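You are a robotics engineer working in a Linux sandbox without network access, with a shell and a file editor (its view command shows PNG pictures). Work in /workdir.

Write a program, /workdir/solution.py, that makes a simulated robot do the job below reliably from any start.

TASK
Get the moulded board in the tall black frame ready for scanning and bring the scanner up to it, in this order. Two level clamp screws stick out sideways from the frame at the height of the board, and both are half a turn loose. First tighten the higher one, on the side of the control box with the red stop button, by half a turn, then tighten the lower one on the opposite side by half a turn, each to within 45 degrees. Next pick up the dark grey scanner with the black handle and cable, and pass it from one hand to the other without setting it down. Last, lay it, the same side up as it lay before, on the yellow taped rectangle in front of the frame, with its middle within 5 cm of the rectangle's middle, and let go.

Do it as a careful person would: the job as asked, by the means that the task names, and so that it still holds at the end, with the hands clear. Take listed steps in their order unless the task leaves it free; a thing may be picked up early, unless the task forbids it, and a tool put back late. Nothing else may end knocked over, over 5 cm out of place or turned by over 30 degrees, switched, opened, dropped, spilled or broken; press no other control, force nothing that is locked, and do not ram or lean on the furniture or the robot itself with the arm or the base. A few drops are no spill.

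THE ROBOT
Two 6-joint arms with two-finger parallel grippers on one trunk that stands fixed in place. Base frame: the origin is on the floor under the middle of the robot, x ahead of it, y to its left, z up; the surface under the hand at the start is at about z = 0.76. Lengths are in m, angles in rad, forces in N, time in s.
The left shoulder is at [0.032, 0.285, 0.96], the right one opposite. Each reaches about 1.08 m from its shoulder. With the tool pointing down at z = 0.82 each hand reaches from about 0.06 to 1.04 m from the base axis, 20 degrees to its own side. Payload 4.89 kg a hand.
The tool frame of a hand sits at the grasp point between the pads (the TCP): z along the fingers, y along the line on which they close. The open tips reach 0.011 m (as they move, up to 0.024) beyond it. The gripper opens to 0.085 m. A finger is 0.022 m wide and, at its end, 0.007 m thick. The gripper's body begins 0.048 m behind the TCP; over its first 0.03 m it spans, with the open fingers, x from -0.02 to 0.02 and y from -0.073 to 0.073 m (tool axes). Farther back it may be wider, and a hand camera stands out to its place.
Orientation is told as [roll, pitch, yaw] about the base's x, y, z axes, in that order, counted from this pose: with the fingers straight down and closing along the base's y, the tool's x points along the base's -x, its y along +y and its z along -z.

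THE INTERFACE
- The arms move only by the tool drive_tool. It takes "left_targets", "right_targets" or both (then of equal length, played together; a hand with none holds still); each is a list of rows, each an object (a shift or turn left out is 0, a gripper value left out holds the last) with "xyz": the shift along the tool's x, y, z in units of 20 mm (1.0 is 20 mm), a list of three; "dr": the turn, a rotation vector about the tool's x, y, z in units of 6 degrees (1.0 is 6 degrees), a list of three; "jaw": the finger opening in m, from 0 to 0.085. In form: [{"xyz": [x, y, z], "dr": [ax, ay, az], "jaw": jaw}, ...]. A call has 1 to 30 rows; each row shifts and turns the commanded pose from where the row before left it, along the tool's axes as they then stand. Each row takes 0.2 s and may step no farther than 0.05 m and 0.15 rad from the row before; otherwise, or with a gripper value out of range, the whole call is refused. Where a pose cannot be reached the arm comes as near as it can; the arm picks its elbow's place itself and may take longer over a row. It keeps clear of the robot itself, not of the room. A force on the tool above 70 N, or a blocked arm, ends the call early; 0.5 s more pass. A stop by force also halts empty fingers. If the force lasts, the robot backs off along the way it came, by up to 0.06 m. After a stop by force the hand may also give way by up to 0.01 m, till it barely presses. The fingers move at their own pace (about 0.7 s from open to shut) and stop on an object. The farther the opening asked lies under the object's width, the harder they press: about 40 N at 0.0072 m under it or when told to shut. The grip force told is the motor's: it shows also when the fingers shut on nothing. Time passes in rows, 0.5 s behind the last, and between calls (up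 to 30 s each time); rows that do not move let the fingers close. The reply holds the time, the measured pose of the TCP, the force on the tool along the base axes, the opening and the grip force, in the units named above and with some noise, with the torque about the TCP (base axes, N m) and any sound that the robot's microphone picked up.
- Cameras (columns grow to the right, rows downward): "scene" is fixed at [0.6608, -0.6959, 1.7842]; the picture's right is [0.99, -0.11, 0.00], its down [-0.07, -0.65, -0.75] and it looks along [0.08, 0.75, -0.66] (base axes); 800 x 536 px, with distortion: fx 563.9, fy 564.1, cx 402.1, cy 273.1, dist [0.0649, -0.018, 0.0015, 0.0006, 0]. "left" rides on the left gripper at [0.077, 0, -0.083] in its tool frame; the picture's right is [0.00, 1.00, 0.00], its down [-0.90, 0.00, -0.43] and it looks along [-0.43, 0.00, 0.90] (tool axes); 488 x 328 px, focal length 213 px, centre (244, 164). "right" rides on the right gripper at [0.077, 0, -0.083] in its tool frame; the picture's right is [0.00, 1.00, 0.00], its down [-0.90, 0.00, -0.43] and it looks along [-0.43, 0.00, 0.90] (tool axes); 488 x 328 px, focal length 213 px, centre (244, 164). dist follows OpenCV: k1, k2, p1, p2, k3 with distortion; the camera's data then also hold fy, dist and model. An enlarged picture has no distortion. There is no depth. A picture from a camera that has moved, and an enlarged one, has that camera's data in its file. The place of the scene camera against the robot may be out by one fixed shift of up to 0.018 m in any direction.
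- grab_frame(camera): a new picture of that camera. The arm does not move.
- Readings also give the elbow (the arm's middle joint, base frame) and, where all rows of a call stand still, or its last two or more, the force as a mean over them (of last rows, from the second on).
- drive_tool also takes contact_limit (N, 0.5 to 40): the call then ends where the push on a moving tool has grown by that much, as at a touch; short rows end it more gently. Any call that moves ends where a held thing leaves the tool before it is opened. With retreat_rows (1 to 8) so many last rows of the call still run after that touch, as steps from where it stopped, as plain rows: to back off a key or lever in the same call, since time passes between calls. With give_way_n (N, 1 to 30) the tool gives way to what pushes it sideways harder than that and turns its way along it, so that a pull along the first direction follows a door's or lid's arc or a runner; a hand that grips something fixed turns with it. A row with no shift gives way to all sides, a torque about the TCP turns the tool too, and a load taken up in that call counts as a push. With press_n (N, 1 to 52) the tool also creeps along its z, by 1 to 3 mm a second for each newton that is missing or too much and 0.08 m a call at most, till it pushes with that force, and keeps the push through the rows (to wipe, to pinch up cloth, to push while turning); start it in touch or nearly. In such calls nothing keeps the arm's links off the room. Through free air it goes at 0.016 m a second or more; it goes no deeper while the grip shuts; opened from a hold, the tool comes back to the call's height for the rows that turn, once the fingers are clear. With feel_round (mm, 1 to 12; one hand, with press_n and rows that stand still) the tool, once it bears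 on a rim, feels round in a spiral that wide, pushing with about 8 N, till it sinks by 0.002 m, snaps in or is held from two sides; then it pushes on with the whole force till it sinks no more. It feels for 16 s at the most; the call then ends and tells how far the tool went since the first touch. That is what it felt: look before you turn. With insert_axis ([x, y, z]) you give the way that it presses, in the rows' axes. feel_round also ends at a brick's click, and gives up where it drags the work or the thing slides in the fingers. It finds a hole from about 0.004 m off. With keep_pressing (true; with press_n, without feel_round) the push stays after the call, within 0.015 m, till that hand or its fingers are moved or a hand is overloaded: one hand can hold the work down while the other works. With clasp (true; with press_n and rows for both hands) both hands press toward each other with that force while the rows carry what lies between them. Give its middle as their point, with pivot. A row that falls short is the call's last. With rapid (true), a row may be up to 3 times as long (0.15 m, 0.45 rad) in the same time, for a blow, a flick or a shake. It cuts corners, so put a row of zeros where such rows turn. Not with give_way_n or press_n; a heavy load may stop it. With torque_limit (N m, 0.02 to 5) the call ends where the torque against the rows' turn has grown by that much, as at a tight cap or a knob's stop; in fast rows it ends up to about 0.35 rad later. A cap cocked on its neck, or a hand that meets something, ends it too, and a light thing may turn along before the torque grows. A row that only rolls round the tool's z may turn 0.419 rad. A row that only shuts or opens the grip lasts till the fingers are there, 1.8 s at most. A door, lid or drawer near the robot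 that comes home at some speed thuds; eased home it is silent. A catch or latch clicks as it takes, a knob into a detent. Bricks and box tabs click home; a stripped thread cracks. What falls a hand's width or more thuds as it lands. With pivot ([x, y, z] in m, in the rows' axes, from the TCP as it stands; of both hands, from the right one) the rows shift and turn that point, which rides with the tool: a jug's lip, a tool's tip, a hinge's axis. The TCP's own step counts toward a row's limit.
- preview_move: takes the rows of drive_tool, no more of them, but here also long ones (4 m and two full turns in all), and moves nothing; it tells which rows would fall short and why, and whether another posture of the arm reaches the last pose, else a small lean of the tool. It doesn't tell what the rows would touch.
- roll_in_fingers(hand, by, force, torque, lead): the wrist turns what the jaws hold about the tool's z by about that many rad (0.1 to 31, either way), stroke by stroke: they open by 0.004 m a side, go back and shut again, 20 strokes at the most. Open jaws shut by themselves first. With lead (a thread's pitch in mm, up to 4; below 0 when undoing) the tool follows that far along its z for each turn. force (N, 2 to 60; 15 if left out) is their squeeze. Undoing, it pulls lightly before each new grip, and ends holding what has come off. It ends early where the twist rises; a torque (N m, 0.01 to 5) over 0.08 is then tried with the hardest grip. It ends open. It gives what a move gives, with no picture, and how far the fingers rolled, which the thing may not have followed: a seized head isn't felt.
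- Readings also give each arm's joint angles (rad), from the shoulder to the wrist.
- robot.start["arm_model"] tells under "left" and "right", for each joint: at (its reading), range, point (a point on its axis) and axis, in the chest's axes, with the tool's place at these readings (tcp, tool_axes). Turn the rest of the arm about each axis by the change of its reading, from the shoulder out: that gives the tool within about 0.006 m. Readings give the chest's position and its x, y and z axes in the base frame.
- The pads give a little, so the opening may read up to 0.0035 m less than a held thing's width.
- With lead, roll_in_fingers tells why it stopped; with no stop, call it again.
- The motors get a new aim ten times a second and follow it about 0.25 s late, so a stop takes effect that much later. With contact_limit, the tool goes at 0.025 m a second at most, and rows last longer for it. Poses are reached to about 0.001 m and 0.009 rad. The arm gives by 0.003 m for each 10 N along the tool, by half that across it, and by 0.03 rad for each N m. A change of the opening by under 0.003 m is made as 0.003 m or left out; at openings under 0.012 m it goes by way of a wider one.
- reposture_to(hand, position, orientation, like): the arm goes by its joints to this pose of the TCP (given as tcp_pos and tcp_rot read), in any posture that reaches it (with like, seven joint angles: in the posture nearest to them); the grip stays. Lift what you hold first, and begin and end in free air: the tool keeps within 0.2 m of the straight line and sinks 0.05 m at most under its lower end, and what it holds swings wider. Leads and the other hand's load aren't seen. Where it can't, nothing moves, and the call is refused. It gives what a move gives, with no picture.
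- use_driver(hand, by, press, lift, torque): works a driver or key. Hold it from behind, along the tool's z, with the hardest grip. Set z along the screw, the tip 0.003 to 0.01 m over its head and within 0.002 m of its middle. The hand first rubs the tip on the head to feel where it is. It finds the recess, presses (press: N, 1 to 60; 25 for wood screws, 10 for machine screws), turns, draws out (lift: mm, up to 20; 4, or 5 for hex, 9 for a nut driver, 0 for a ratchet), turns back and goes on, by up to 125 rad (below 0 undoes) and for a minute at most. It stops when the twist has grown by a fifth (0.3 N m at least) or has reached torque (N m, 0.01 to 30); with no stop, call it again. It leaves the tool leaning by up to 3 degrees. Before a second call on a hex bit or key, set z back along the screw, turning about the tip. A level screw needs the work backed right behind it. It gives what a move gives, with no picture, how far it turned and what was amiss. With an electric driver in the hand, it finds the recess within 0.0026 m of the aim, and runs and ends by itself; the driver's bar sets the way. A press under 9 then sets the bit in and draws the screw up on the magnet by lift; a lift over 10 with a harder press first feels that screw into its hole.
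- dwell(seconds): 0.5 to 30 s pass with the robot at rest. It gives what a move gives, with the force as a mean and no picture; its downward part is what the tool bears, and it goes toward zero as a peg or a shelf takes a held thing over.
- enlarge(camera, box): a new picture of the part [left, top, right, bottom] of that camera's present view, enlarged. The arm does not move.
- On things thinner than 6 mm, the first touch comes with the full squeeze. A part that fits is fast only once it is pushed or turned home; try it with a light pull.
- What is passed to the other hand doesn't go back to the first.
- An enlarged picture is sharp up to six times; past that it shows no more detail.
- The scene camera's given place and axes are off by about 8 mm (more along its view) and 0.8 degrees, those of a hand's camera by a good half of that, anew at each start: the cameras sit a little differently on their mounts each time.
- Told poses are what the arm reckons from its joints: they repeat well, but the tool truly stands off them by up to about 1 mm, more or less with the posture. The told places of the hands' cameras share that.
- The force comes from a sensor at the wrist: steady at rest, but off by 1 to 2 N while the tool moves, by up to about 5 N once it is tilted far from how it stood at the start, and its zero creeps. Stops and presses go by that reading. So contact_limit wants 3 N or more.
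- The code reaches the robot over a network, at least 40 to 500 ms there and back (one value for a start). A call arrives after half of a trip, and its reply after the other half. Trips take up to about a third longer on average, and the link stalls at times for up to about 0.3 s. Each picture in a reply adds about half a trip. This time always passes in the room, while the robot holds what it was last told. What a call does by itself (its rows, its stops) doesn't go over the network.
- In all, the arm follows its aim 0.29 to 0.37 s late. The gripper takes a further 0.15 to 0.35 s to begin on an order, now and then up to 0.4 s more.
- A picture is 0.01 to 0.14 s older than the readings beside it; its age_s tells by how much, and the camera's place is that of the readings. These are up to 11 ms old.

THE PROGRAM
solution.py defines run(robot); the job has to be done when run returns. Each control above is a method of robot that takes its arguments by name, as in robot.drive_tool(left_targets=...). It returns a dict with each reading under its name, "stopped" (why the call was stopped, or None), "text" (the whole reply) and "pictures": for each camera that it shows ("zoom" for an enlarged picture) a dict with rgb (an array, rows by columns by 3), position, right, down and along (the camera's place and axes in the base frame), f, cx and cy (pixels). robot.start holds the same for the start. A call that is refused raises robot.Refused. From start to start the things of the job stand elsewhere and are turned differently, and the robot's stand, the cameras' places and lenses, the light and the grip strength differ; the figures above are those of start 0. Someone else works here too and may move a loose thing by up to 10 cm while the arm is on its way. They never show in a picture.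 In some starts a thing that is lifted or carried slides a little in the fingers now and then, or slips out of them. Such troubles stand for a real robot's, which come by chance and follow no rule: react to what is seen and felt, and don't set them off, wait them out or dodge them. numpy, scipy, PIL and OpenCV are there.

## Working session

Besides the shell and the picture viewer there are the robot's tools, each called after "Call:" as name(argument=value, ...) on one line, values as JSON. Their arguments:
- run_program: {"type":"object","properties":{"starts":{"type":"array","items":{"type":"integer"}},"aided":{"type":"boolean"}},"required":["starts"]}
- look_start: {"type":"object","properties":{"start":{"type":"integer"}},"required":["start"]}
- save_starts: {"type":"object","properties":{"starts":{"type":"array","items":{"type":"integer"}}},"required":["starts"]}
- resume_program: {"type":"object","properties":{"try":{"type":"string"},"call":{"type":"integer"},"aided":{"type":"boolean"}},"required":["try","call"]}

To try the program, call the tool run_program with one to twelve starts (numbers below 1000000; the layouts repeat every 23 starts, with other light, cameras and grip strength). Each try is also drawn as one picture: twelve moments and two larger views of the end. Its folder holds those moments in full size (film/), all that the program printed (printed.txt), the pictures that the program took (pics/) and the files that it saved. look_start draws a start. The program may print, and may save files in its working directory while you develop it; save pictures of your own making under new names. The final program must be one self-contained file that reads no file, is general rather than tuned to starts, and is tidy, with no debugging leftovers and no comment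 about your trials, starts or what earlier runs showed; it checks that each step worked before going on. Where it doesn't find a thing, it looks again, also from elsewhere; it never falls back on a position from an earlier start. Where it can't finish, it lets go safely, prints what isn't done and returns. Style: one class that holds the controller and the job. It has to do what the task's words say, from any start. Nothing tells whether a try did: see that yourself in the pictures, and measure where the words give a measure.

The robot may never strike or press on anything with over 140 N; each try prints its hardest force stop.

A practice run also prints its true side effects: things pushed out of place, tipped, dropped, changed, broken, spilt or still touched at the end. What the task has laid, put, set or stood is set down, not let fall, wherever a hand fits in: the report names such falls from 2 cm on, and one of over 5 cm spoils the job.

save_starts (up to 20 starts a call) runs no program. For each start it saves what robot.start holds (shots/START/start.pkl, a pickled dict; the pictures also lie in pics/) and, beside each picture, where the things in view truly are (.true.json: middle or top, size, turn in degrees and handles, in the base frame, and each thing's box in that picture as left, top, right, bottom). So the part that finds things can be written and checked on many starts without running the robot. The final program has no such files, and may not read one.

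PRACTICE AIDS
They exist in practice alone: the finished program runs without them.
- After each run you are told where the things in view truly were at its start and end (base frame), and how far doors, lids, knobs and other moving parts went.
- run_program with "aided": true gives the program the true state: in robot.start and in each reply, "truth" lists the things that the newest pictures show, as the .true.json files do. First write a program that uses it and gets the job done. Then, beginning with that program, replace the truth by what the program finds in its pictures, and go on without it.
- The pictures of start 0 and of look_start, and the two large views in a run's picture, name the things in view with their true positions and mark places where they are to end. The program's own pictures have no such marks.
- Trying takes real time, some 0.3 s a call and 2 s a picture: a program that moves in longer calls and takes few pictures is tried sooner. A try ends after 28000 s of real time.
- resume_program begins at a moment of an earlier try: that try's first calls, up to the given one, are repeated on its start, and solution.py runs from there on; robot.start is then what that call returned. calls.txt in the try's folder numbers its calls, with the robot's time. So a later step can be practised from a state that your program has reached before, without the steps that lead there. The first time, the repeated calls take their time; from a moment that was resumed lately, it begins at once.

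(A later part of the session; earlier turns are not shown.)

View /workdir/view/scene_0.png

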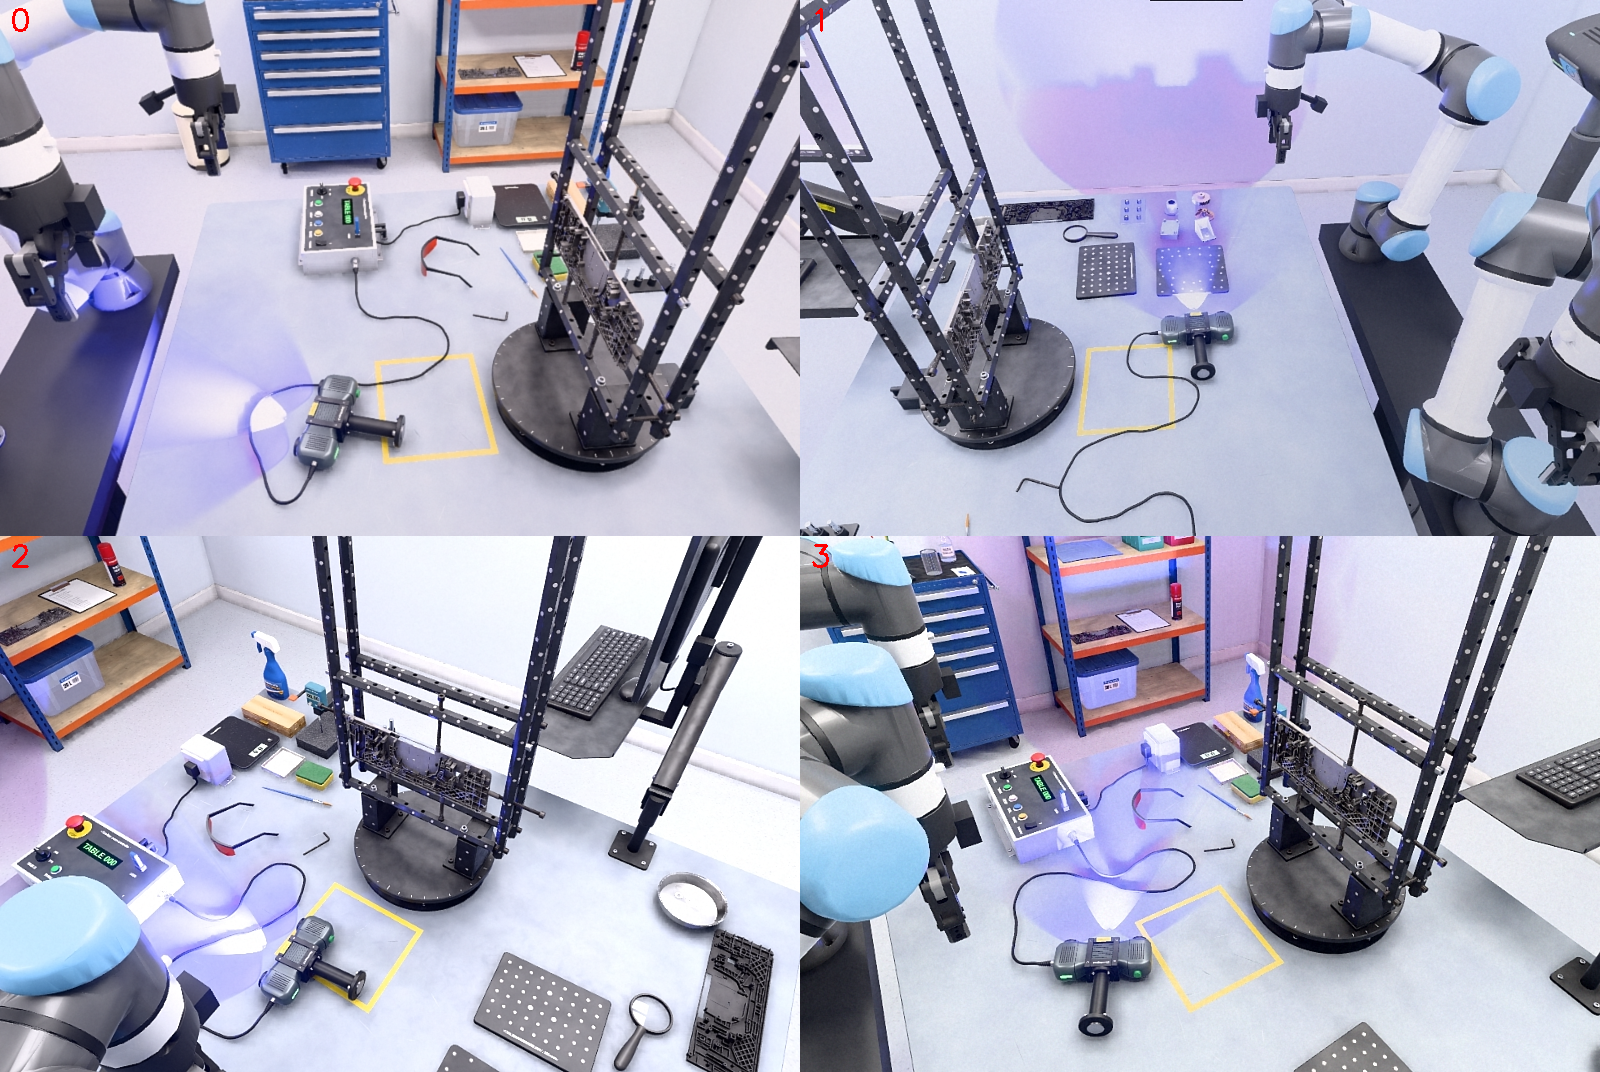

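View /workdir/view/scene_8.png

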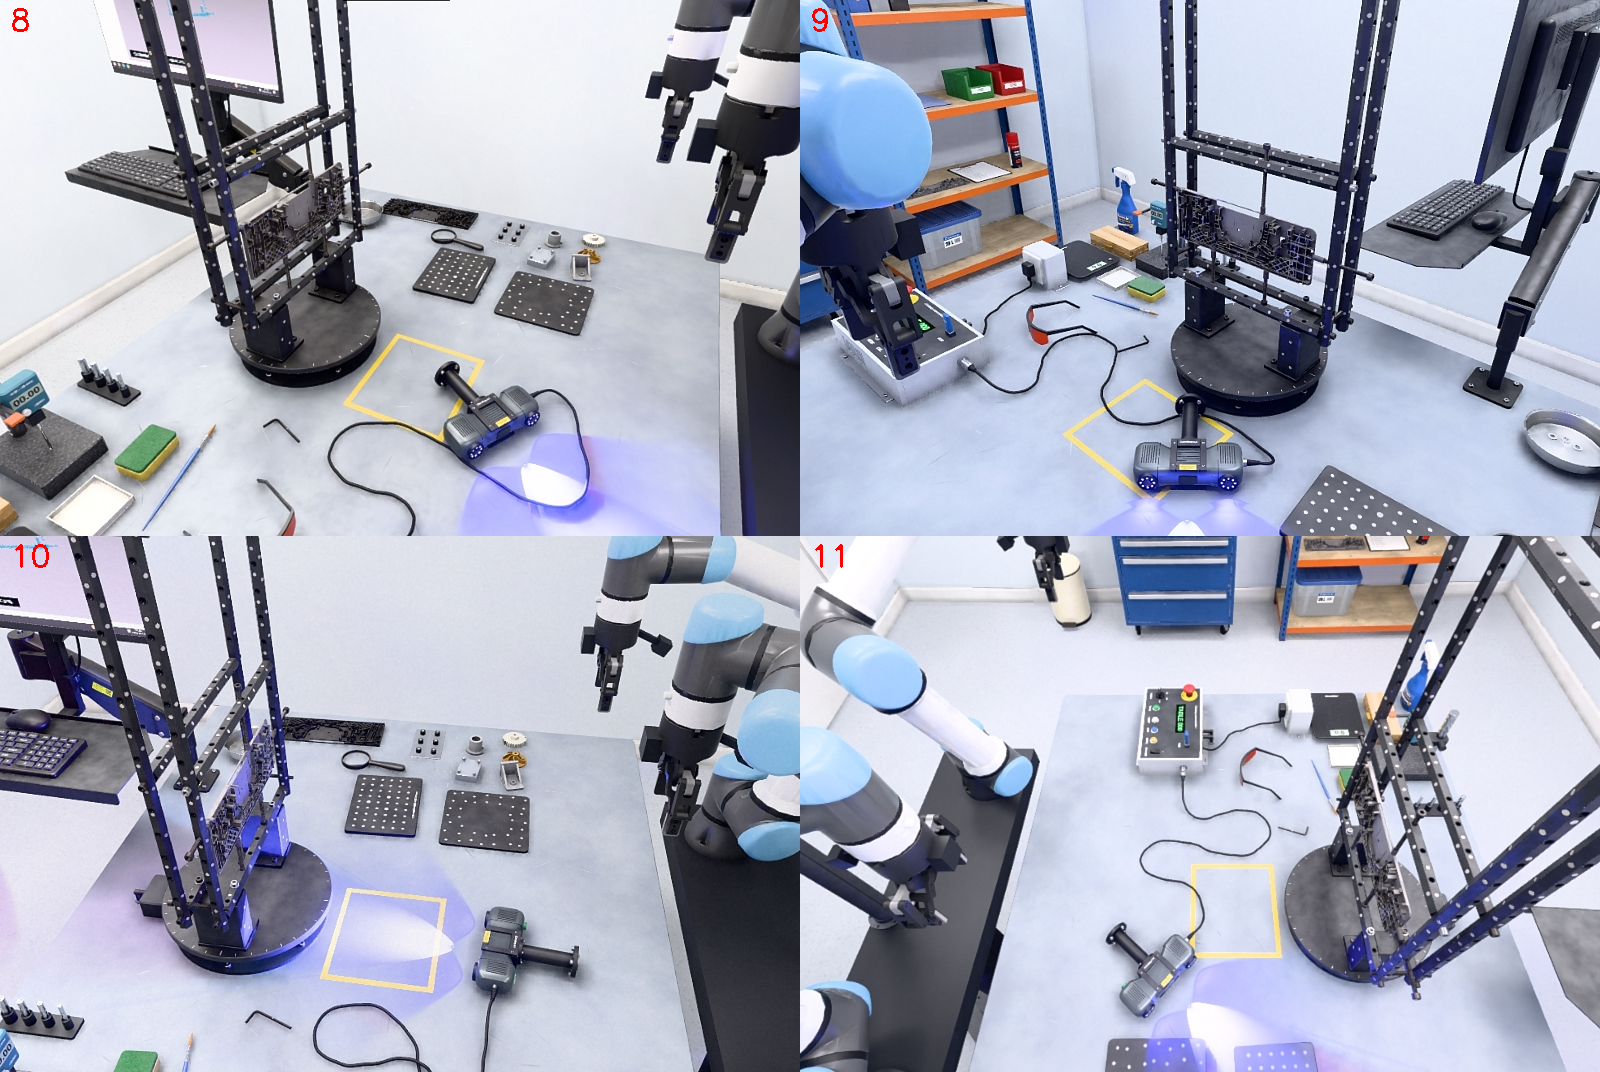

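```bash
cd /workdir; cat > /tmp/a.py <<'E'
import cv2, numpy as np
ids=[4,5,6,7,12,13,14,15,16,17,18,19,20,21,22,0]
ims=[cv2.resize(cv2.imread(f'shots/{i}/pics/000_scene.png'),(480,322),interpolation=cv2.INTER_AREA) for i in ids]
for j,im in zip(ids,ims): cv2.putText(im,str(j),(10,30),0,1,(0,0,255),2)
cv2.imwrite(f'view/scene_rest.png',np.vstack([np.hstack(ims[k:k+4]) for k in range(0,16,4)]))
E
python3 /tmp/a.py
```

```text
(no output)
```

View /workdir/view/scene_rest.png

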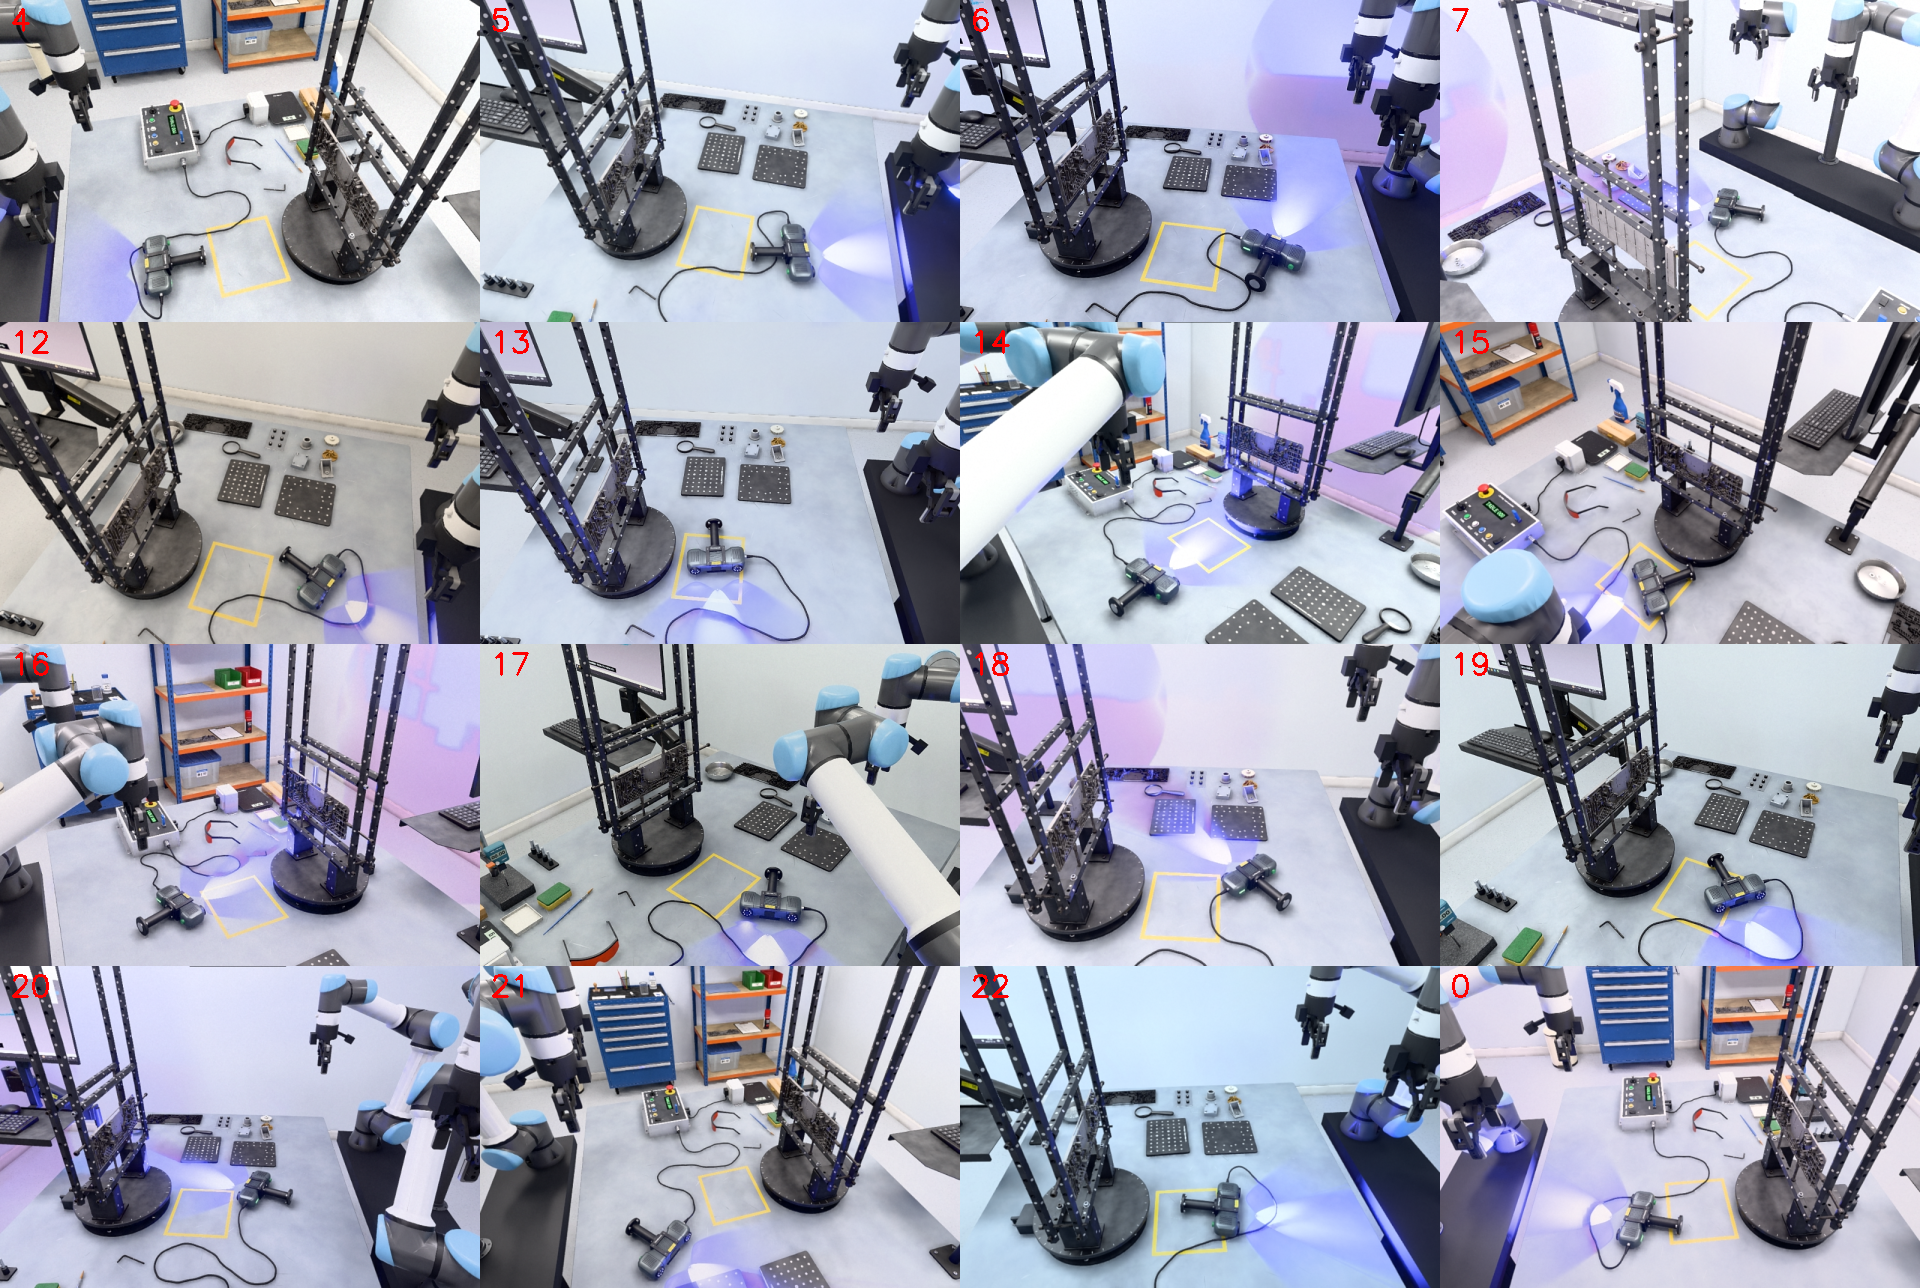

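```bash
cd /workdir; cat > solution.py <<'E'
import numpy as np, cv2, os
def run(robot):
    s=robot.start
    print(os.getcwd(), os.listdir('.'))
    print(s['truth'])
    tr=s['truth']
    things=tr['things'] if isinstance(tr,dict) and 'things' in tr else tr
    p=s['pictures']['scene']
    def proj(X):
        d=np.array(X)-p['position']
        return p['cx']+p['f']*d@p['right']/(d@p['along']), p['cy']+p['f']*d@p['down']/(d@p['along'])
    for X,h in (([1.066,0.23,1.168],60),([1.066,-0.25,1.121],60),([1.066,0,1.12],140)):
        u,v=proj(X)
        r=robot.enlarge(camera='scene',box=[int(u-h),int(v-h*.67),int(u+h),int(v+h*.67)])
        print(r['text'],{k:(v if k!='rgb' else v.shape) for k,v in r['pictures']['zoom'].items()})
E
```

```text
(no output)
```

Call:
run_program(starts=[2,8], aided=true)

```text
start 2: the program ran to its end; ended at 1 s after 3 calls; force stops 0; side effects: none; picture: runs/003_start2/film.png
truly, at the start (base frame, m): upper clamp screw middle [1.066, 0.232, 1.168], turned to 180.0 degrees (shut 0.0, open 720.0); lower clamp screw middle [1.065, -0.24, 1.121], turned to 180.0 degrees (shut 0.0, open 720.0); scanner tool head middle [0.682, 0.025, 0.792], turned 6.0 degrees; taped scan spot top [0.795, 0.02, 0.76], turned -90.0 degrees
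truly, at the end (base frame, m): upper clamp screw middle [1.066, 0.232, 1.168], turned to 180.0 degrees (shut 0.0, open 720.0); lower clamp screw middle [1.065, -0.24, 1.121], turned to 180.0 degrees (shut 0.0, open 720.0); scanner tool head middle [0.682, 0.025, 0.792], turned 6.0 degrees; taped scan spot top [0.795, 0.02, 0.76], turned -90.0 degrees
truly, parts that move: upper clamp screw turns from 0 (shut) to 720 (open) degrees: 180 at the start, 180 to 180 on the way, 180 at the end; lower clamp screw turns from 0 (shut) to 720 (open) degrees: 180 at the start, 180 to 180 on the way, 180 at the end
/workdir/runs/003_start2 ['.link', 'solution.py', 'printed.txt', 'pics']
[{'name': 'upper clamp screw', 'centre': [1.066, 0.232, 1.168], 'handles': [[1.066, 0.257, 1.168]], 'moves': 'turns', 'axis': [0.0, 1.0, 0.0], 'pivot': [1.066, 0.252, 1.168], 'now': 180.0, 'shut_open': [0.0, 720.0]}, {'name': 'lower clamp screw', 'centre': [1.065, -0.24, 1.121], 'handles': [[1.065, -0.276, 1.121]], 'moves': 'turns', 'axis': [0.0, -1.0, 0.0], 'pivot': [1.065, -0.271, 1.121], 'now': 180.0, 'shut_open': [0.0, 720.0]}, {'name': 'scanner tool head', 'centre': [0.682, 0.025, 0.792], 'size': [0.23, 0.2, 0.064], 'yaw': 6.0, 'tilt': 0, 'foot_top_z': [0.76, 0.824]}, {'name': 'taped scan spot', 'top': [0.795, 0.02, 0.76], 'size': [0.25, 0.22], 'yaw': -90.0}]
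6.66 times; it has an f, cx and cy of its own {'position': array([ 0.3303, -0.4175,  1.9334]), 'right': array([ 0.5454, -0.8382,  0.    ]), 'down': array([-0.6282, -0.4087, -0.6621]), 'along': array([ 0.555 ,  0.3611, -0.7494]), 'f': 3717.8, 'cx': 832.4, 'cy': 943.5, 'age_s': 0.038, 'rgb': (538, 800, 3)}
6.65 times; it has an f, cx and cy of its own {'position': array([ 0.3303, -0.4175,  1.9334]), 'right': array([ 0.5454, -0.8382,  0.    ]), 'down': array([-0.6282, -0.4087, -0.6621]), 'along': array([ 0.555 ,  0.3611, -0.7494]), 'f': 3710.3, 'cx': -491.5, 'cy': 246.4, 'age_s': 0.033, 'rgb': (538, 800, 3)}
2.87 times; it has an f, cx and cy of its own {'position': array([ 0.3303, -0.4175,  1.9334]), 'right': array([ 0.5454, -0.8382,  0.    ]), 'down': array([-0.6282, -0.4087, -0.6621]), 'along': array([ 0.555 ,  0.3611, -0.7494]), 'f': 1601.5, 'cx': 332.3, 'cy': 399.0, 'age_s': 0.029, 'rgb': (538, 800, 3)}

start 8: the program ran to its end; ended at 2 s after 3 calls; force stops 0; side effects: none; picture: runs/003_start8/film.png
truly, at the start (base frame, m): upper clamp screw middle [1.066, 0.232, 1.168], turned to 180.0 degrees (shut 0.0, open 720.0); lower clamp screw middle [1.066, -0.24, 1.121], turned to 180.0 degrees (shut 0.0, open 720.0); scanner tool head middle [0.645, 0.035, 0.792], turned 58.0 degrees; taped scan spot top [0.795, 0.02, 0.76], turned -90.0 degrees
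truly, at the end (base frame, m): upper clamp screw middle [1.066, 0.232, 1.168], turned to 180.0 degrees (shut 0.0, open 720.0); lower clamp screw middle [1.066, -0.24, 1.121], turned to 180.0 degrees (shut 0.0, open 720.0); scanner tool head middle [0.645, 0.035, 0.792], turned 58.0 degrees; taped scan spot top [0.795, 0.02, 0.76], turned -90.0 degrees
truly, parts that move: upper clamp screw turns from 0 (shut) to 720 (open) degrees: 180 at the start, 180 to 180 on the way, 180 at the end; lower clamp screw turns from 0 (shut) to 720 (open) degrees: 180 at the start, 180 to 180 on the way, 180 at the end
/workdir/runs/003_start8 ['.link', 'solution.py', 'printed.txt', 'pics']
[{'name': 'upper clamp screw', 'centre': [1.066, 0.232, 1.168], 'handles': [[1.066, 0.258, 1.168]], 'moves': 'turns', 'axis': [0.0, 1.0, 0.0], 'pivot': [1.066, 0.253, 1.168], 'now': 180.0, 'shut_open': [0.0, 720.0]}, {'name': 'lower clamp screw', 'centre': [1.066, -0.24, 1.121], 'handles': [[1.066, -0.276, 1.121]], 'moves': 'turns', 'axis': [0.0, -1.0, 0.0], 'pivot': [1.066, -0.271, 1.121], 'now': 180.0, 'shut_open': [0.0, 720.0]}, {'name': 'scanner tool head', 'centre': [0.645, 0.035, 0.792], 'size': [0.23, 0.2, 0.064], 'yaw': 58.0, 'tilt': 0, 'foot_top_z': [0.76, 0.824]}, {'name': 'taped scan spot', 'top': [0.795, 0.02, 0.76], 'size': [0.25, 0.22], 'yaw': -90.0}]
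6.67 times; it has an f, cx and cy of its own {'position': array([0.4379, 0.7689, 1.6113]), 'right': array([-0.8965, -0.443 ,  0.    ]), 'down': array([-0.241 ,  0.4877, -0.8391]), 'along': array([ 0.3717, -0.7523, -0.5439]), 'f': 3515.5, 'cx': 1688.3, 'cy': 439.2, 'age_s': 0.062, 'rgb': (538, 800, 3)}
6.68 times; it has an f, cx and cy of its own {'position': array([0.4379, 0.7689, 1.6113]), 'right': array([-0.8965, -0.443 ,  0.    ]), 'down': array([-0.241 ,  0.4877, -0.8391]), 'along': array([ 0.3717, -0.7523, -0.5439]), 'f': 3522.6, 'cx': 713.7, 'cy': 928.9, 'age_s': 0.071, 'rgb': (538, 800, 3)}
2.87 times; it has an f, cx and cy of its own {'position': array([0.4379, 0.7689, 1.6113]), 'right': array([-0.8965, -0.443 ,  0.    ]), 'down': array([-0.241 ,  0.4877, -0.8391]), 'along': array([ 0.3717, -0.7523, -0.5439]), 'f': 1513.3, 'cx': 708.7, 'cy': 428.9, 'age_s': 0.064, 'rgb': (538, 800, 3)}
```

```bash
cd /workdir; ls -la runs/003_start2 runs/003_start2/pics; cat > tile.py <<'E'
import sys, cv2, numpy as np
# tile.py out cols scale files...
out,cols,sc=sys.argv[1],int(sys.argv[2]),float(sys.argv[3])
ims=[cv2.imread(f) for f in sys.argv[4:]]
h=int(max(i.shape[0] for i in ims)*sc); w=int(max(i.shape[1] for i in ims)*sc)
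ims=[cv2.resize(i,(w,h),interpolation=cv2.INTER_AREA if sc<1 else cv2.INTER_CUBIC) for i in ims]
for i,f in zip(ims,sys.argv[4:]): cv2.putText(i,f.replace('runs/','').replace('pics/','').replace('.png','')[-30:],(4,14),0,0.45,(0,0,255),1)
while len(ims)%cols: ims.append(np.zeros_like(ims[0]))
cv2.imwrite(out,np.vstack([np.hstack(ims[k:k+cols]) for k in range(0,len(ims),cols)]))
E
python3 tile.py view/t.png 3 0.75 runs/003_start2/pics/*zoom.png runs/003_start8/pics/*zoom.png
```

```text
runs/003_start2:
total 1028
drwxr-xr-x 4 agent agent    4096 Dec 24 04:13 .
drwxr-xr-x 4 agent agent    4096 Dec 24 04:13 ..
-rw-r--r-- 1 agent agent      48 Jan  1  1970 calls.txt
drwxr-xr-x 2 agent agent    4096 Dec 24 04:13 film
-rw-r--r-- 1 agent agent 1021490 Jan  1  1970 film.png
drwxr-xr-x 2 agent agent    4096 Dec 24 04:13 pics
-rw-r--r-- 1 agent agent    1665 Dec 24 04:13 printed.txt
-rw-r--r-- 1 agent agent     696 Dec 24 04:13 solution.py

runs/003_start2/pics:
total 3016
drwxr-xr-x 2 agent agent   4096 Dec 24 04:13 .
drwxr-xr-x 4 agent agent   4096 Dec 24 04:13 ..
-rw-r--r-- 1 agent agent    196 Jan  1  1970 000_left.json
-rw-r--r-- 1 agent agent 218721 Jan  1  1970 000_left.png
-rw-r--r-- 1 agent agent    194 Jan  1  1970 000_right.json
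-rw-r--r-- 1 agent agent 219609 Jan  1  1970 000_right.png
-rw-r--r-- 1 agent agent    275 Jan  1  1970 000_scene.json
-rw-r--r-- 1 agent agent 680311 Jan  1  1970 000_scene.png
-rw-r--r-- 1 agent agent    199 Jan  1  1970 001_zoom.json
-rw-r--r-- 1 agent agent 652499 Jan  1  1970 001_zoom.png
-rw-r--r-- 1 agent agent    200 Jan  1  1970 002_zoom.json
-rw-r--r-- 1 agent agent 547715 Jan  1  1970 002_zoom.png
-rw-r--r-- 1 agent agent    199 Jan  1  1970 003_zoom.json
-rw-r--r-- 1 agent agent 723312 Jan  1  1970 003_zoom.png
```

View /workdir/view/t.png

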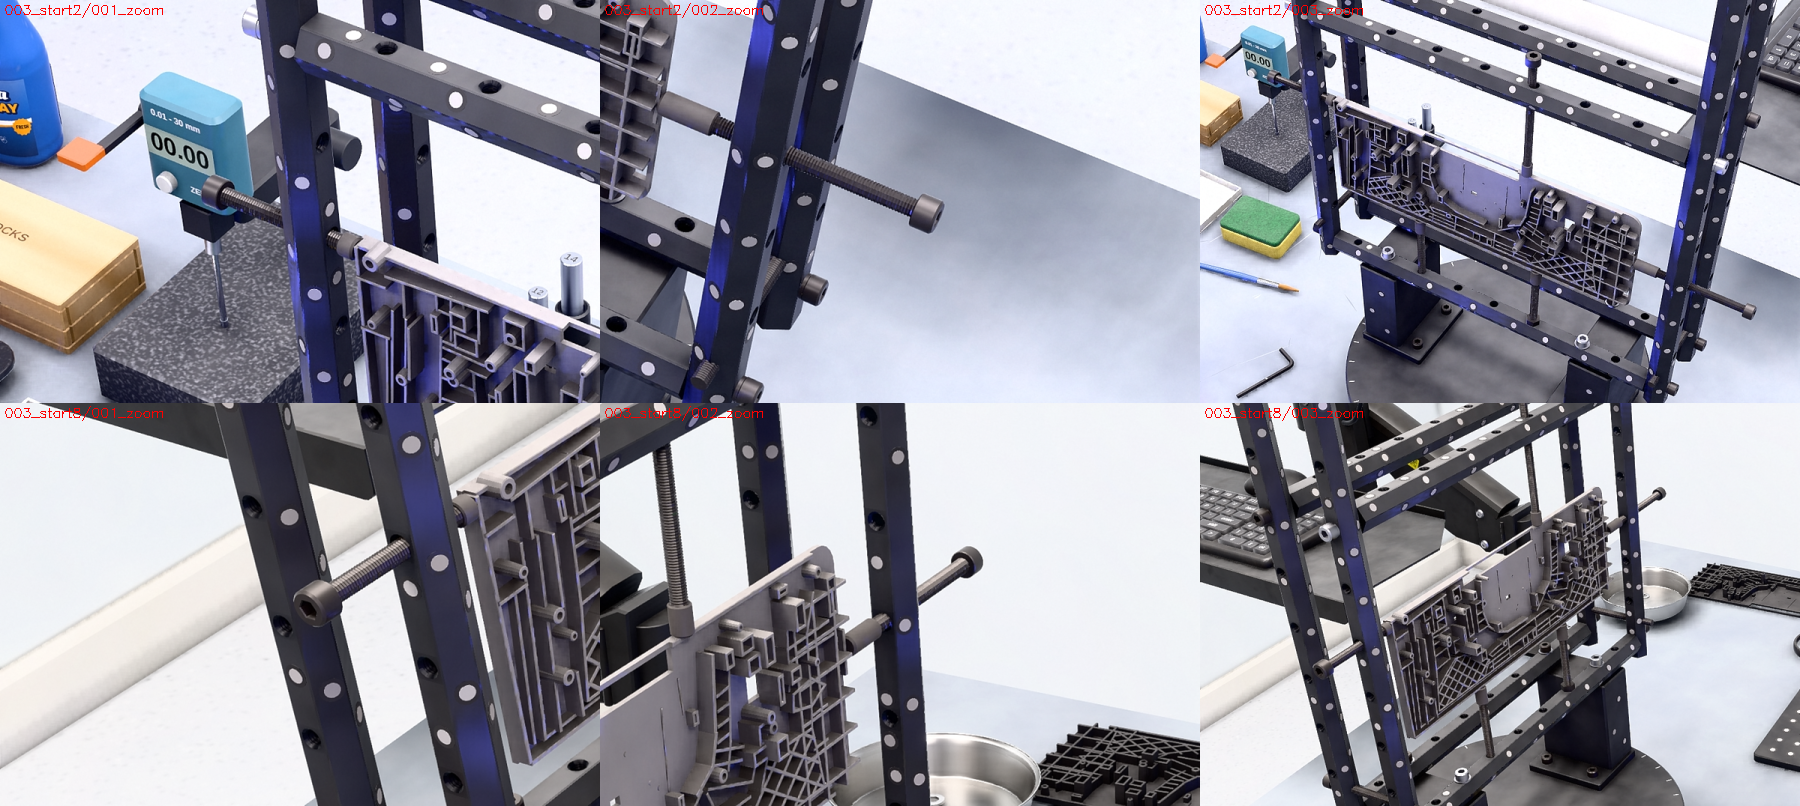

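```bash
cd /workdir; cat > kin.py <<'E'
import numpy as np, pickle
from scipy.spatial.transform import Rotation as Rot
np.set_printoptions(precision=4, suppress=True, linewidth=200)
R0=np.diag([-1.,1,-1])
def rv(v): return Rot.from_rotvec(v).as_matrix()
def frame(z,x):
    z=np.array(z,float); z/=np.linalg.norm(z); x=np.array(x,float); x-=z*(x@z); x/=np.linalg.norm(x)
    return np.column_stack([x,np.cross(z,x),z])
class Arm:
    def __init__(s,start,hand):
        m=start['arm_model'][hand]; k=[0,1,3,4,5,6]
        c=np.array(start['chest position'])
        s.q0=np.array(m['at'])[k]; s.rng=np.array(m['range'])[k]
        s.pt=np.array(m['point'])[k]+c; s.ax=np.array(m['axis'])[k]; s.ax/=np.linalg.norm(s.ax,axis=1)[:,None]
        s.tcp=np.array(m['tcp'])+c; s.R=np.array(m['tool_axes']).T
    def fk(s,q):
        R=np.eye(3); t=np.zeros(3); P=[];A=[]
        Rs=Rot.from_rotvec(s.ax*(q-s.q0)[:,None]).as_matrix()
        for i in range(6):
            P.append(R@s.pt[i]+t); A.append(R@s.ax[i])
            t=t+R@(s.pt[i]-Rs[i]@s.pt[i]); R=R@Rs[i]
        return R@s.tcp+t,R@s.R,np.array(P),np.array(A)
    def ik(s,p,R,q=None,n=60):
        q=s.q0.copy() if q is None else q.copy()
        for _ in range(n):
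            p1,R1,P,A=s.fk(q)
            e=np.r_[p-p1,0.3*Rot.from_matrix(R@R1.T).as_rotvec()]
            if np.linalg.norm(e)<1e-4: break
            J=np.vstack([np.cross(A,p1-P).T,0.3*A.T])
            d=J.T@np.linalg.solve(J@J.T+1e-5*np.eye(6),e)
            d*=min(1,0.3/np.abs(d).max())
            q=np.clip(q+d,s.rng[:,0],s.rng[:,1])
        return q,np.linalg.norm(e)
E
cat > /tmp/a.py <<'E'
import sys; sys.path.insert(0,'/workdir')
from kin import *
s=pickle.load(open('shots/0/start.pkl','rb'))
for hand,sg,P in (('left',1,[1.066,0.207,1.168]),('left',1,[1.066,0.307,1.168]),('right',-1,[1.066,-0.226,1.121])):
    a=Arm(s,hand)
    for yaw in (0,10,20,30):
      for cam in (1,):
        out=[]
        q=None
        for pitch in range(50,-41,-10):
            R=rv([0,np.radians(pitch),0])@rv([0,0,-sg*np.radians(yaw)])@frame([1,0,0],[0,sg*cam,0])
            q,e=a.ik(np.array(P)-R[:,2]*0.008,R)
            out.append(f'{pitch}:{q[2]:.2f}' if e<1e-3 else f'{pitch}:--')
            if pitch==10: qq=q
        print(hand,P,yaw,cam,' '.join(out),qq)
E
python3 /tmp/a.py
```

```text
left [1.066, 0.207, 1.168] 0 1 50:-- 40:-- 30:0.46 20:0.60 10:0.64 0:0.59 -10:0.43 -20:-- -30:-- -40:-- [ 0.1028  1.0651  0.641   3.1017  1.6718 -1.5529]
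left [1.066, 0.207, 1.168] 10 1 50:-- 40:0.19 30:0.53 20:0.66 10:0.69 0:0.65 -10:0.51 -20:0.09 -30:-- -40:-- [ 0.0465  1.0397  0.6924  3.1298  1.4419 -1.5626]
left [1.066, 0.207, 1.168] 20 1 50:-- 40:0.24 30:0.53 20:0.65 10:0.68 0:0.62 -10:0.48 -20:-- -30:-- -40:-- [-0.0083  1.0511  0.6752  3.1222  1.2134 -1.5723]
left [1.066, 0.207, 1.168] 30 1 50:-- 40:0.15 30:0.47 20:0.57 10:0.59 0:0.51 -10:0.30 -20:-- -30:-- -40:-- [-0.0582  1.1009  0.5853  3.0763  0.9898 -1.5828]
left [1.066, 0.307, 1.168] 0 1 50:-- 40:0.38 30:0.63 20:0.75 10:0.79 0:0.75 -10:0.63 -20:0.38 -30:-- -40:-- [-0.0276  0.9901  0.7867  3.1732  1.5434 -1.5756]
left [1.066, 0.307, 1.168] 10 1 50:-- 40:0.42 30:0.66 20:0.77 10:0.80 0:0.76 -10:0.64 -20:0.39 -30:-- -40:-- [-0.0847  0.9847  0.7987  3.1766  1.3127 -1.586 ]
left [1.066, 0.307, 1.168] 20 1 50:-- 40:0.40 30:0.63 20:0.73 10:0.75 0:0.70 -10:0.56 -20:0.24 -30:-- -40:-- [-0.1382  1.0116  0.7515  3.1485  1.0856 -1.5978]
left [1.066, 0.307, 1.168] 30 1 50:-- 40:0.30 30:0.54 20:0.63 10:0.64 0:0.56 -10:0.35 -20:-- -30:-- -40:-- [-0.1849  1.0738  0.6378  3.0838  0.8653 -1.6127]
right [1.066, -0.226, 1.121] 0 1 50:-- 40:0.40 30:0.62 20:0.72 10:0.73 0:0.67 -10:0.51 -20:-- -30:-- -40:-- [ 0.0782  1.0795  0.7343  3.2096  1.6479 -1.5572]
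right [1.066, -0.226, 1.121] 10 1 50:-- 40:0.47 30:0.67 20:0.76 10:0.77 0:0.72 -10:0.57 -20:0.22 -30:-- -40:-- [ 0.0216  1.0605  0.7739  3.2313  1.4176 -1.567 ]
right [1.066, -0.226, 1.121] 20 1 50:-- 40:0.48 30:0.66 20:0.74 10:0.75 0:0.69 -10:0.53 -20:0.10 -30:-- -40:-- [-0.0331  1.0745  0.751   3.2197  1.1892 -1.577 ]
right [1.066, -0.226, 1.121] 30 1 50:-- 40:0.43 30:0.60 20:0.67 10:0.66 0:0.58 -10:0.37 -20:-- -30:-- -40:-- [-0.0824  1.1232  0.6621  3.1723  0.9661 -1.5882]
```

```bash
cd /workdir; cat > base.py <<'E'
import numpy as np, cv2, pickle
from scipy.spatial.transform import Rotation as Rot
np.set_printoptions(precision=4, suppress=True, linewidth=200)
DOWN=np.diag([-1.,1,-1])
def rv(v): return Rot.from_rotvec(v).as_matrix()
def logR(R): return Rot.from_matrix(R).as_rotvec()
def frame(z,x):
    z=np.array(z,float); z/=np.linalg.norm(z); x=np.array(x,float); x-=z*(x@z); x/=np.linalg.norm(x)
    return np.column_stack([x,np.cross(z,x),z])
class Base:
    def __init__(s,robot):
        s.robot=robot; s.last=robot.start
        s.cmd={h:s.pose(h) for h in('left','right')}
    def pose(s,h):
        return np.array(s.last[h+'_tcp_pos']),Rot.from_euler('xyz',s.last[h+'_tcp_rot']).as_matrix()@DOWN
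    def thing(s,name,r=None):
        for t in (r or s.robot.start)['truth']:
            if t['name'].startswith(name): return t
    def show(s,tag,h):
        r=s.last; p,R=s.pose(h); c,C=s.cmd[h]
        print(f"{tag} t={r['time_s']:.1f} {h} p={p} dp={(p-c)*1000} dr={np.degrees(logR(R@C.T)).round(2)} F={r[h+'_force']} T={r[h+'_wrist_torque']} w={r[h+'_grip_width']} g={r[h+'_finger_force']} stop={r['stopped']}", r.get('sound',''))
    def move(s,goals,step=0.04,turn=0.12,jaw=None,still=0,**kw):
        n=1
        for h,(p,R) in goals.items():
            c,C=s.cmd[h]
            n=max(n,int(np.ceil(np.linalg.norm(p-c)/step)),int(np.ceil(np.linalg.norm(logR(C.T@R))/turn)))
        rows={}
        for h,(p,R) in goals.items():
            c,C=s.cmd[h]; w=logR(C.T@R)/n; d=(np.array(p)-c)/n
            rows[h]=[{'xyz':((C@rv(w*i)).T@d/0.02).tolist(),'dr':(w/np.radians(6)).tolist()} for i in range(n)]+[{} for _ in range(still)]
            if jaw is not None: rows[h][0]['jaw']=jaw
        for k in range(0,n+still,30):
            s.last=s.robot.drive_tool(**{h+'_targets':r[k:k+30] for h,r in rows.items()},**kw)
            if s.last['stopped']:
                print('STOP',s.last['stopped'])
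                for h in goals: s.cmd[h]=s.pose(h)
                return False
        for h,(p,R) in goals.items(): s.cmd[h]=(np.array(p,float),R)
        return True
    def grip(s,h,w,still=2,**kw):
        s.last=s.robot.drive_tool(**{h+'_targets':[{'jaw':w}]+[{} for _ in range(still)]},**kw)
    def look(s,cam):
        r=s.robot.grab_frame(camera=cam); s.seen=r
        return r['pictures'][cam]
E
cat > e1.py <<'E'
def run(robot):
    b=Base(robot)
    up=np.array(b.thing('upper')['handles'][0]); lo=np.array(b.thing('lower')['handles'][0])
    sc=b.thing('scanner')
    SG={'left':1,'right':-1}
    fw={h:frame([1,0,0],[0,0,-1]) for h in SG}
    b.move({h:(np.array([0.62,0.25*SG[h],1.2]),rv([0,0.44,0])@fw[h]) for h in SG})
    print(b.last['text']); print(b.last.keys(), b.last['pictures'].keys())
    for h in SG: b.show('far',h); b.look(h)
    print(b.seen['text'], b.seen.keys())
    side={h:frame([1,0,0],[0,SG[h],0]) for h in SG}
    H={'left':up,'right':lo}
    for back in (0.25,0.12,0.05):
        b.move({h:(H[h]-[back,0,0],side[h]) for h in SG})
        for h in SG: b.show('near',h); b.look(h)
    for h in SG:
        sg=SG[h]
        def at(deg,back=0.008):
            R=rv([0,np.radians(deg),0])@side[h]
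            return {h:(H[h]-R[:,2]*back,R)}
        a0,a1=(32,-12) if h=='left' else (-12,32)
        b.move(at(a0,0.05),jaw=0.035); b.show('pre',h)
        b.move(at(a0),still=2); b.show('in',h)
        for k in range(5):
            b.grip(h,0.0); b.show('grip',h)
            if k==0: b.look(h)
            for j in range(1,5):
                ok=b.move(at(a0+(a1-a0)*j/4),turn=0.05,still=2,torque_limit=0.4); b.show('turn',h)
                if not ok: print(b.last['text']); break
            b.look(h); print([t.get('now') for t in b.seen['truth']])
            b.grip(h,0.035); b.show('open',h)
            if not ok: break
            b.move(at(a0),still=2); b.show('back',h)
        b.move(at(10)); b.move(at(10,0.15))
E
cat base.py e1.py > solution.py
```

```text
(no output)
```

Call:
run_program(starts=[2], aided=true)

```text
start 2: the program ran to its end; ended at 184 s after 102 calls; force stops 0; side effects: none; picture: runs/004_start2/film.png
truly, at the start (base frame, m): upper clamp screw middle [1.066, 0.232, 1.168], turned to 180.0 degrees (shut 0.0, open 720.0); lower clamp screw middle [1.065, -0.24, 1.121], turned to 180.0 degrees (shut 0.0, open 720.0); scanner tool head middle [0.682, 0.025, 0.792], turned 6.0 degrees; taped scan spot top [0.795, 0.02, 0.76], turned -90.0 degrees
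truly, at the end (base frame, m): upper clamp screw middle [1.066, 0.231, 1.168], turned to -48.7 degrees (shut 0.0, open 720.0); lower clamp screw middle [1.065, -0.239, 1.121], turned to -34.7 degrees (shut 0.0, open 720.0); scanner tool head middle [0.682, 0.025, 0.792], turned 6.0 degrees; taped scan spot top [0.795, 0.02, 0.76], turned -90.0 degrees; upper clamp pad middle [1.066, 0.184, 1.168], slid to -0.0002 (shut 0.0, open 0.002); lower clamp pad middle [1.065, -0.172, 1.121], slid to -0.0001 (shut 0.0, open 0.002); long clamp pad middle [1.067, -0.041, 1.18], slid to 0.0 (shut 0.0, open 0.002); moulded board middle [1.057, 0.01, 1.116], turned -90.0 degrees; long clamp screw middle [1.067, -0.041, 1.257], turned to 0.2 degrees (shut 0.0, open 720.0); target frame middle [1.1, 0.0, 1.055], turned to 0.0 degrees (shut 0.0, open 270.0); calibration plate middle [0.875, -0.42, 0.766], turned -87.0 degrees; five mm hex key middle [0.98, 0.27, 0.762], turned -20.0 degrees
truly, parts that move: upper clamp screw turns from 0 (shut) to 720 (open) degrees: 180 at the start, -48.9 to 180 on the way, -48.7 at the end; lower clamp screw turns from 0 (shut) to 720 (open) degrees: 180 at the start, -34.7 to 180.2 on the way, -34.7 at the end; power switch turns from -13 (shut) to 13 (open) degrees: 13 at the start, 13 to 13 on the way, 13 at the end; lower clamp pad slides from 0 (shut) to 2 (open) mm: 0.6 at the start, -0.1 to 0.6 on the way, -0.1 at the end; long clamp pad slides from 0 (shut) to 2 (open) mm: 0 at the start, 0 to 0 on the way, 0 at the end; long clamp screw turns from 0 (shut) to 720 (open) degrees: 0 at the start, 0 to 0.2 on the way, 0.2 at the end; target frame turns from 0 (shut) to 270 (open) degrees: 0 at the start, 0 to 0 on the way, 0 at the end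; scan button slides from 0 (shut) to 3 (open) mm: -0 at the start, -0 to -0 on the way, -0 at the end
one 
grip t=149.1 right p=[ 1.0568 -0.2768  1.1188] dp=[-0.3748 -0.8    -0.5367] dr=[ 0.    0.19 -0.16] F=[1.0, 0.1, 1.3] T=[-0.05, 0.03, -0.16] w=0.0135 g=27.5 stop=None 
turn t=151.1 right p=[ 1.0563 -0.2766  1.1204] dp=[-0.7012 -0.6    -0.4604] dr=[ 0.    0.01 -0.1 ] F=[1.5, 1.2, 0.8] T=[-0.05, -0.06, -0.26] w=0.0135 g=27.8 stop=None 
turn t=153.2 right p=[ 1.0565 -0.2767  1.1222] dp=[-0.6215 -0.7    -0.1892] dr=[-0.   -0.21 -0.1 ] F=[0.5, 0.9, 0.2] T=[-0.13, -0.12, -0.18] w=0.0135 g=27.6 stop=None 
turn t=155.2 right p=[ 1.057  -0.2769  1.1238] dp=[-0.5314 -0.9    -0.0669] dr=[ 0.    0.02 -0.1 ] F=[3.7, 3.4, 0.5] T=[-0.11, -0.14, -0.33] w=0.0135 g=28.4 stop=None 
turn t=157.3 right p=[ 1.0577 -0.2765  1.1254] dp=[-0.5156 -0.5     0.1606] dr=[-0.11  0.07  0.01] F=[1.1, 1.5, 0.4] T=[-0.12, -0.08, -0.2] w=0.0132 g=27.7 stop=None 
[-48.8, 8.1, None, None, 0.0, -0.0002, 0.0, 0.2, 0.0, None, None, None]
open t=159.7 right p=[ 1.0577 -0.2764  1.1254] dp=[-0.5156 -0.4     0.1606] dr=[-0.11  0.07  0.01] F=[0.9, 1.6, 0.1] T=[-0.14, -0.07, -0.25] w=0.0357 g=0.0 stop=None 
back t=162.3 right p=[ 1.0565 -0.2767  1.1198] dp=[-0.6748 -0.7     0.4633] dr=[-0.    0.13  0.01] F=[0.9, 0.6, 1.5] T=[-0.02, 0.03, -0.22] w=0.0357 g=0.1 stop=None 
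grip t=165.3 right p=[ 1.057  -0.2765  1.1191] dp=[-0.1748 -0.5    -0.2367] dr=[-0.    0.19  0.01] F=[3.4, 2.3, -0.4] T=[-0.03, 0.01, -0.24] w=0.0135 g=28.2 stop=None 
turn t=167.4 right p=[ 1.0564 -0.2766  1.1204] dp=[-0.6012 -0.6    -0.4604] dr=[-0.    0.3   0.01] F=[2.7, 3.2, -2.6] T=[-0.03, -0.01, -0.27] w=0.0135 g=27.8 stop=None 
turn t=169.4 right p=[ 1.0565 -0.2766  1.1222] dp=[-0.6215 -0.6    -0.1892] dr=[-0.    0.07  0.01] F=[4.5, 2.1, -5.1] T=[0.0, -0.04, -0.25] w=0.0135 g=27.9 stop=None 
turn t=171.5 right p=[ 1.0571 -0.2766  1.1238] dp=[-0.4314 -0.6    -0.0669] dr=[-0.    0.07  0.01] F=[3.2, 2.0, -6.1] T=[-0.09, -0.2, -0.23] w=0.0135 g=27.9 stop=None 
turn t=173.5 right p=[ 1.058  -0.2765  1.1255] dp=[-0.2156 -0.5     0.2606] dr=[-0.    0.07  0.01] F=[2.3, 4.1, -4.4] T=[-0.11, -0.08, -0.25] w=0.0135 g=27.3 stop=None 
[-48.7, -34.7, None, None, -0.0001, -0.0002, 0.0, 0.2, 0.0, None, None, None]
open t=177.8 right p=[ 1.0577 -0.2765  1.1243] dp=[-0.5156 -0.5    -0.9394] dr=[-0.    0.02  0.01] F=[0.9, 2.0, 0.4] T=[-0.18, -0.03, -0.3] w=0.0348 g=0.0 stop=None 
back t=180.5 right p=[ 1.0563 -0.2771  1.1199] dp=[-0.8748 -1.1     0.5633] dr=[ 0.   -0.1   0.01] F=[1.4, 0.8, 1.1] T=[-0.02, -0.07, -0.24] w=0.0348 g=0.0 stop=None
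```

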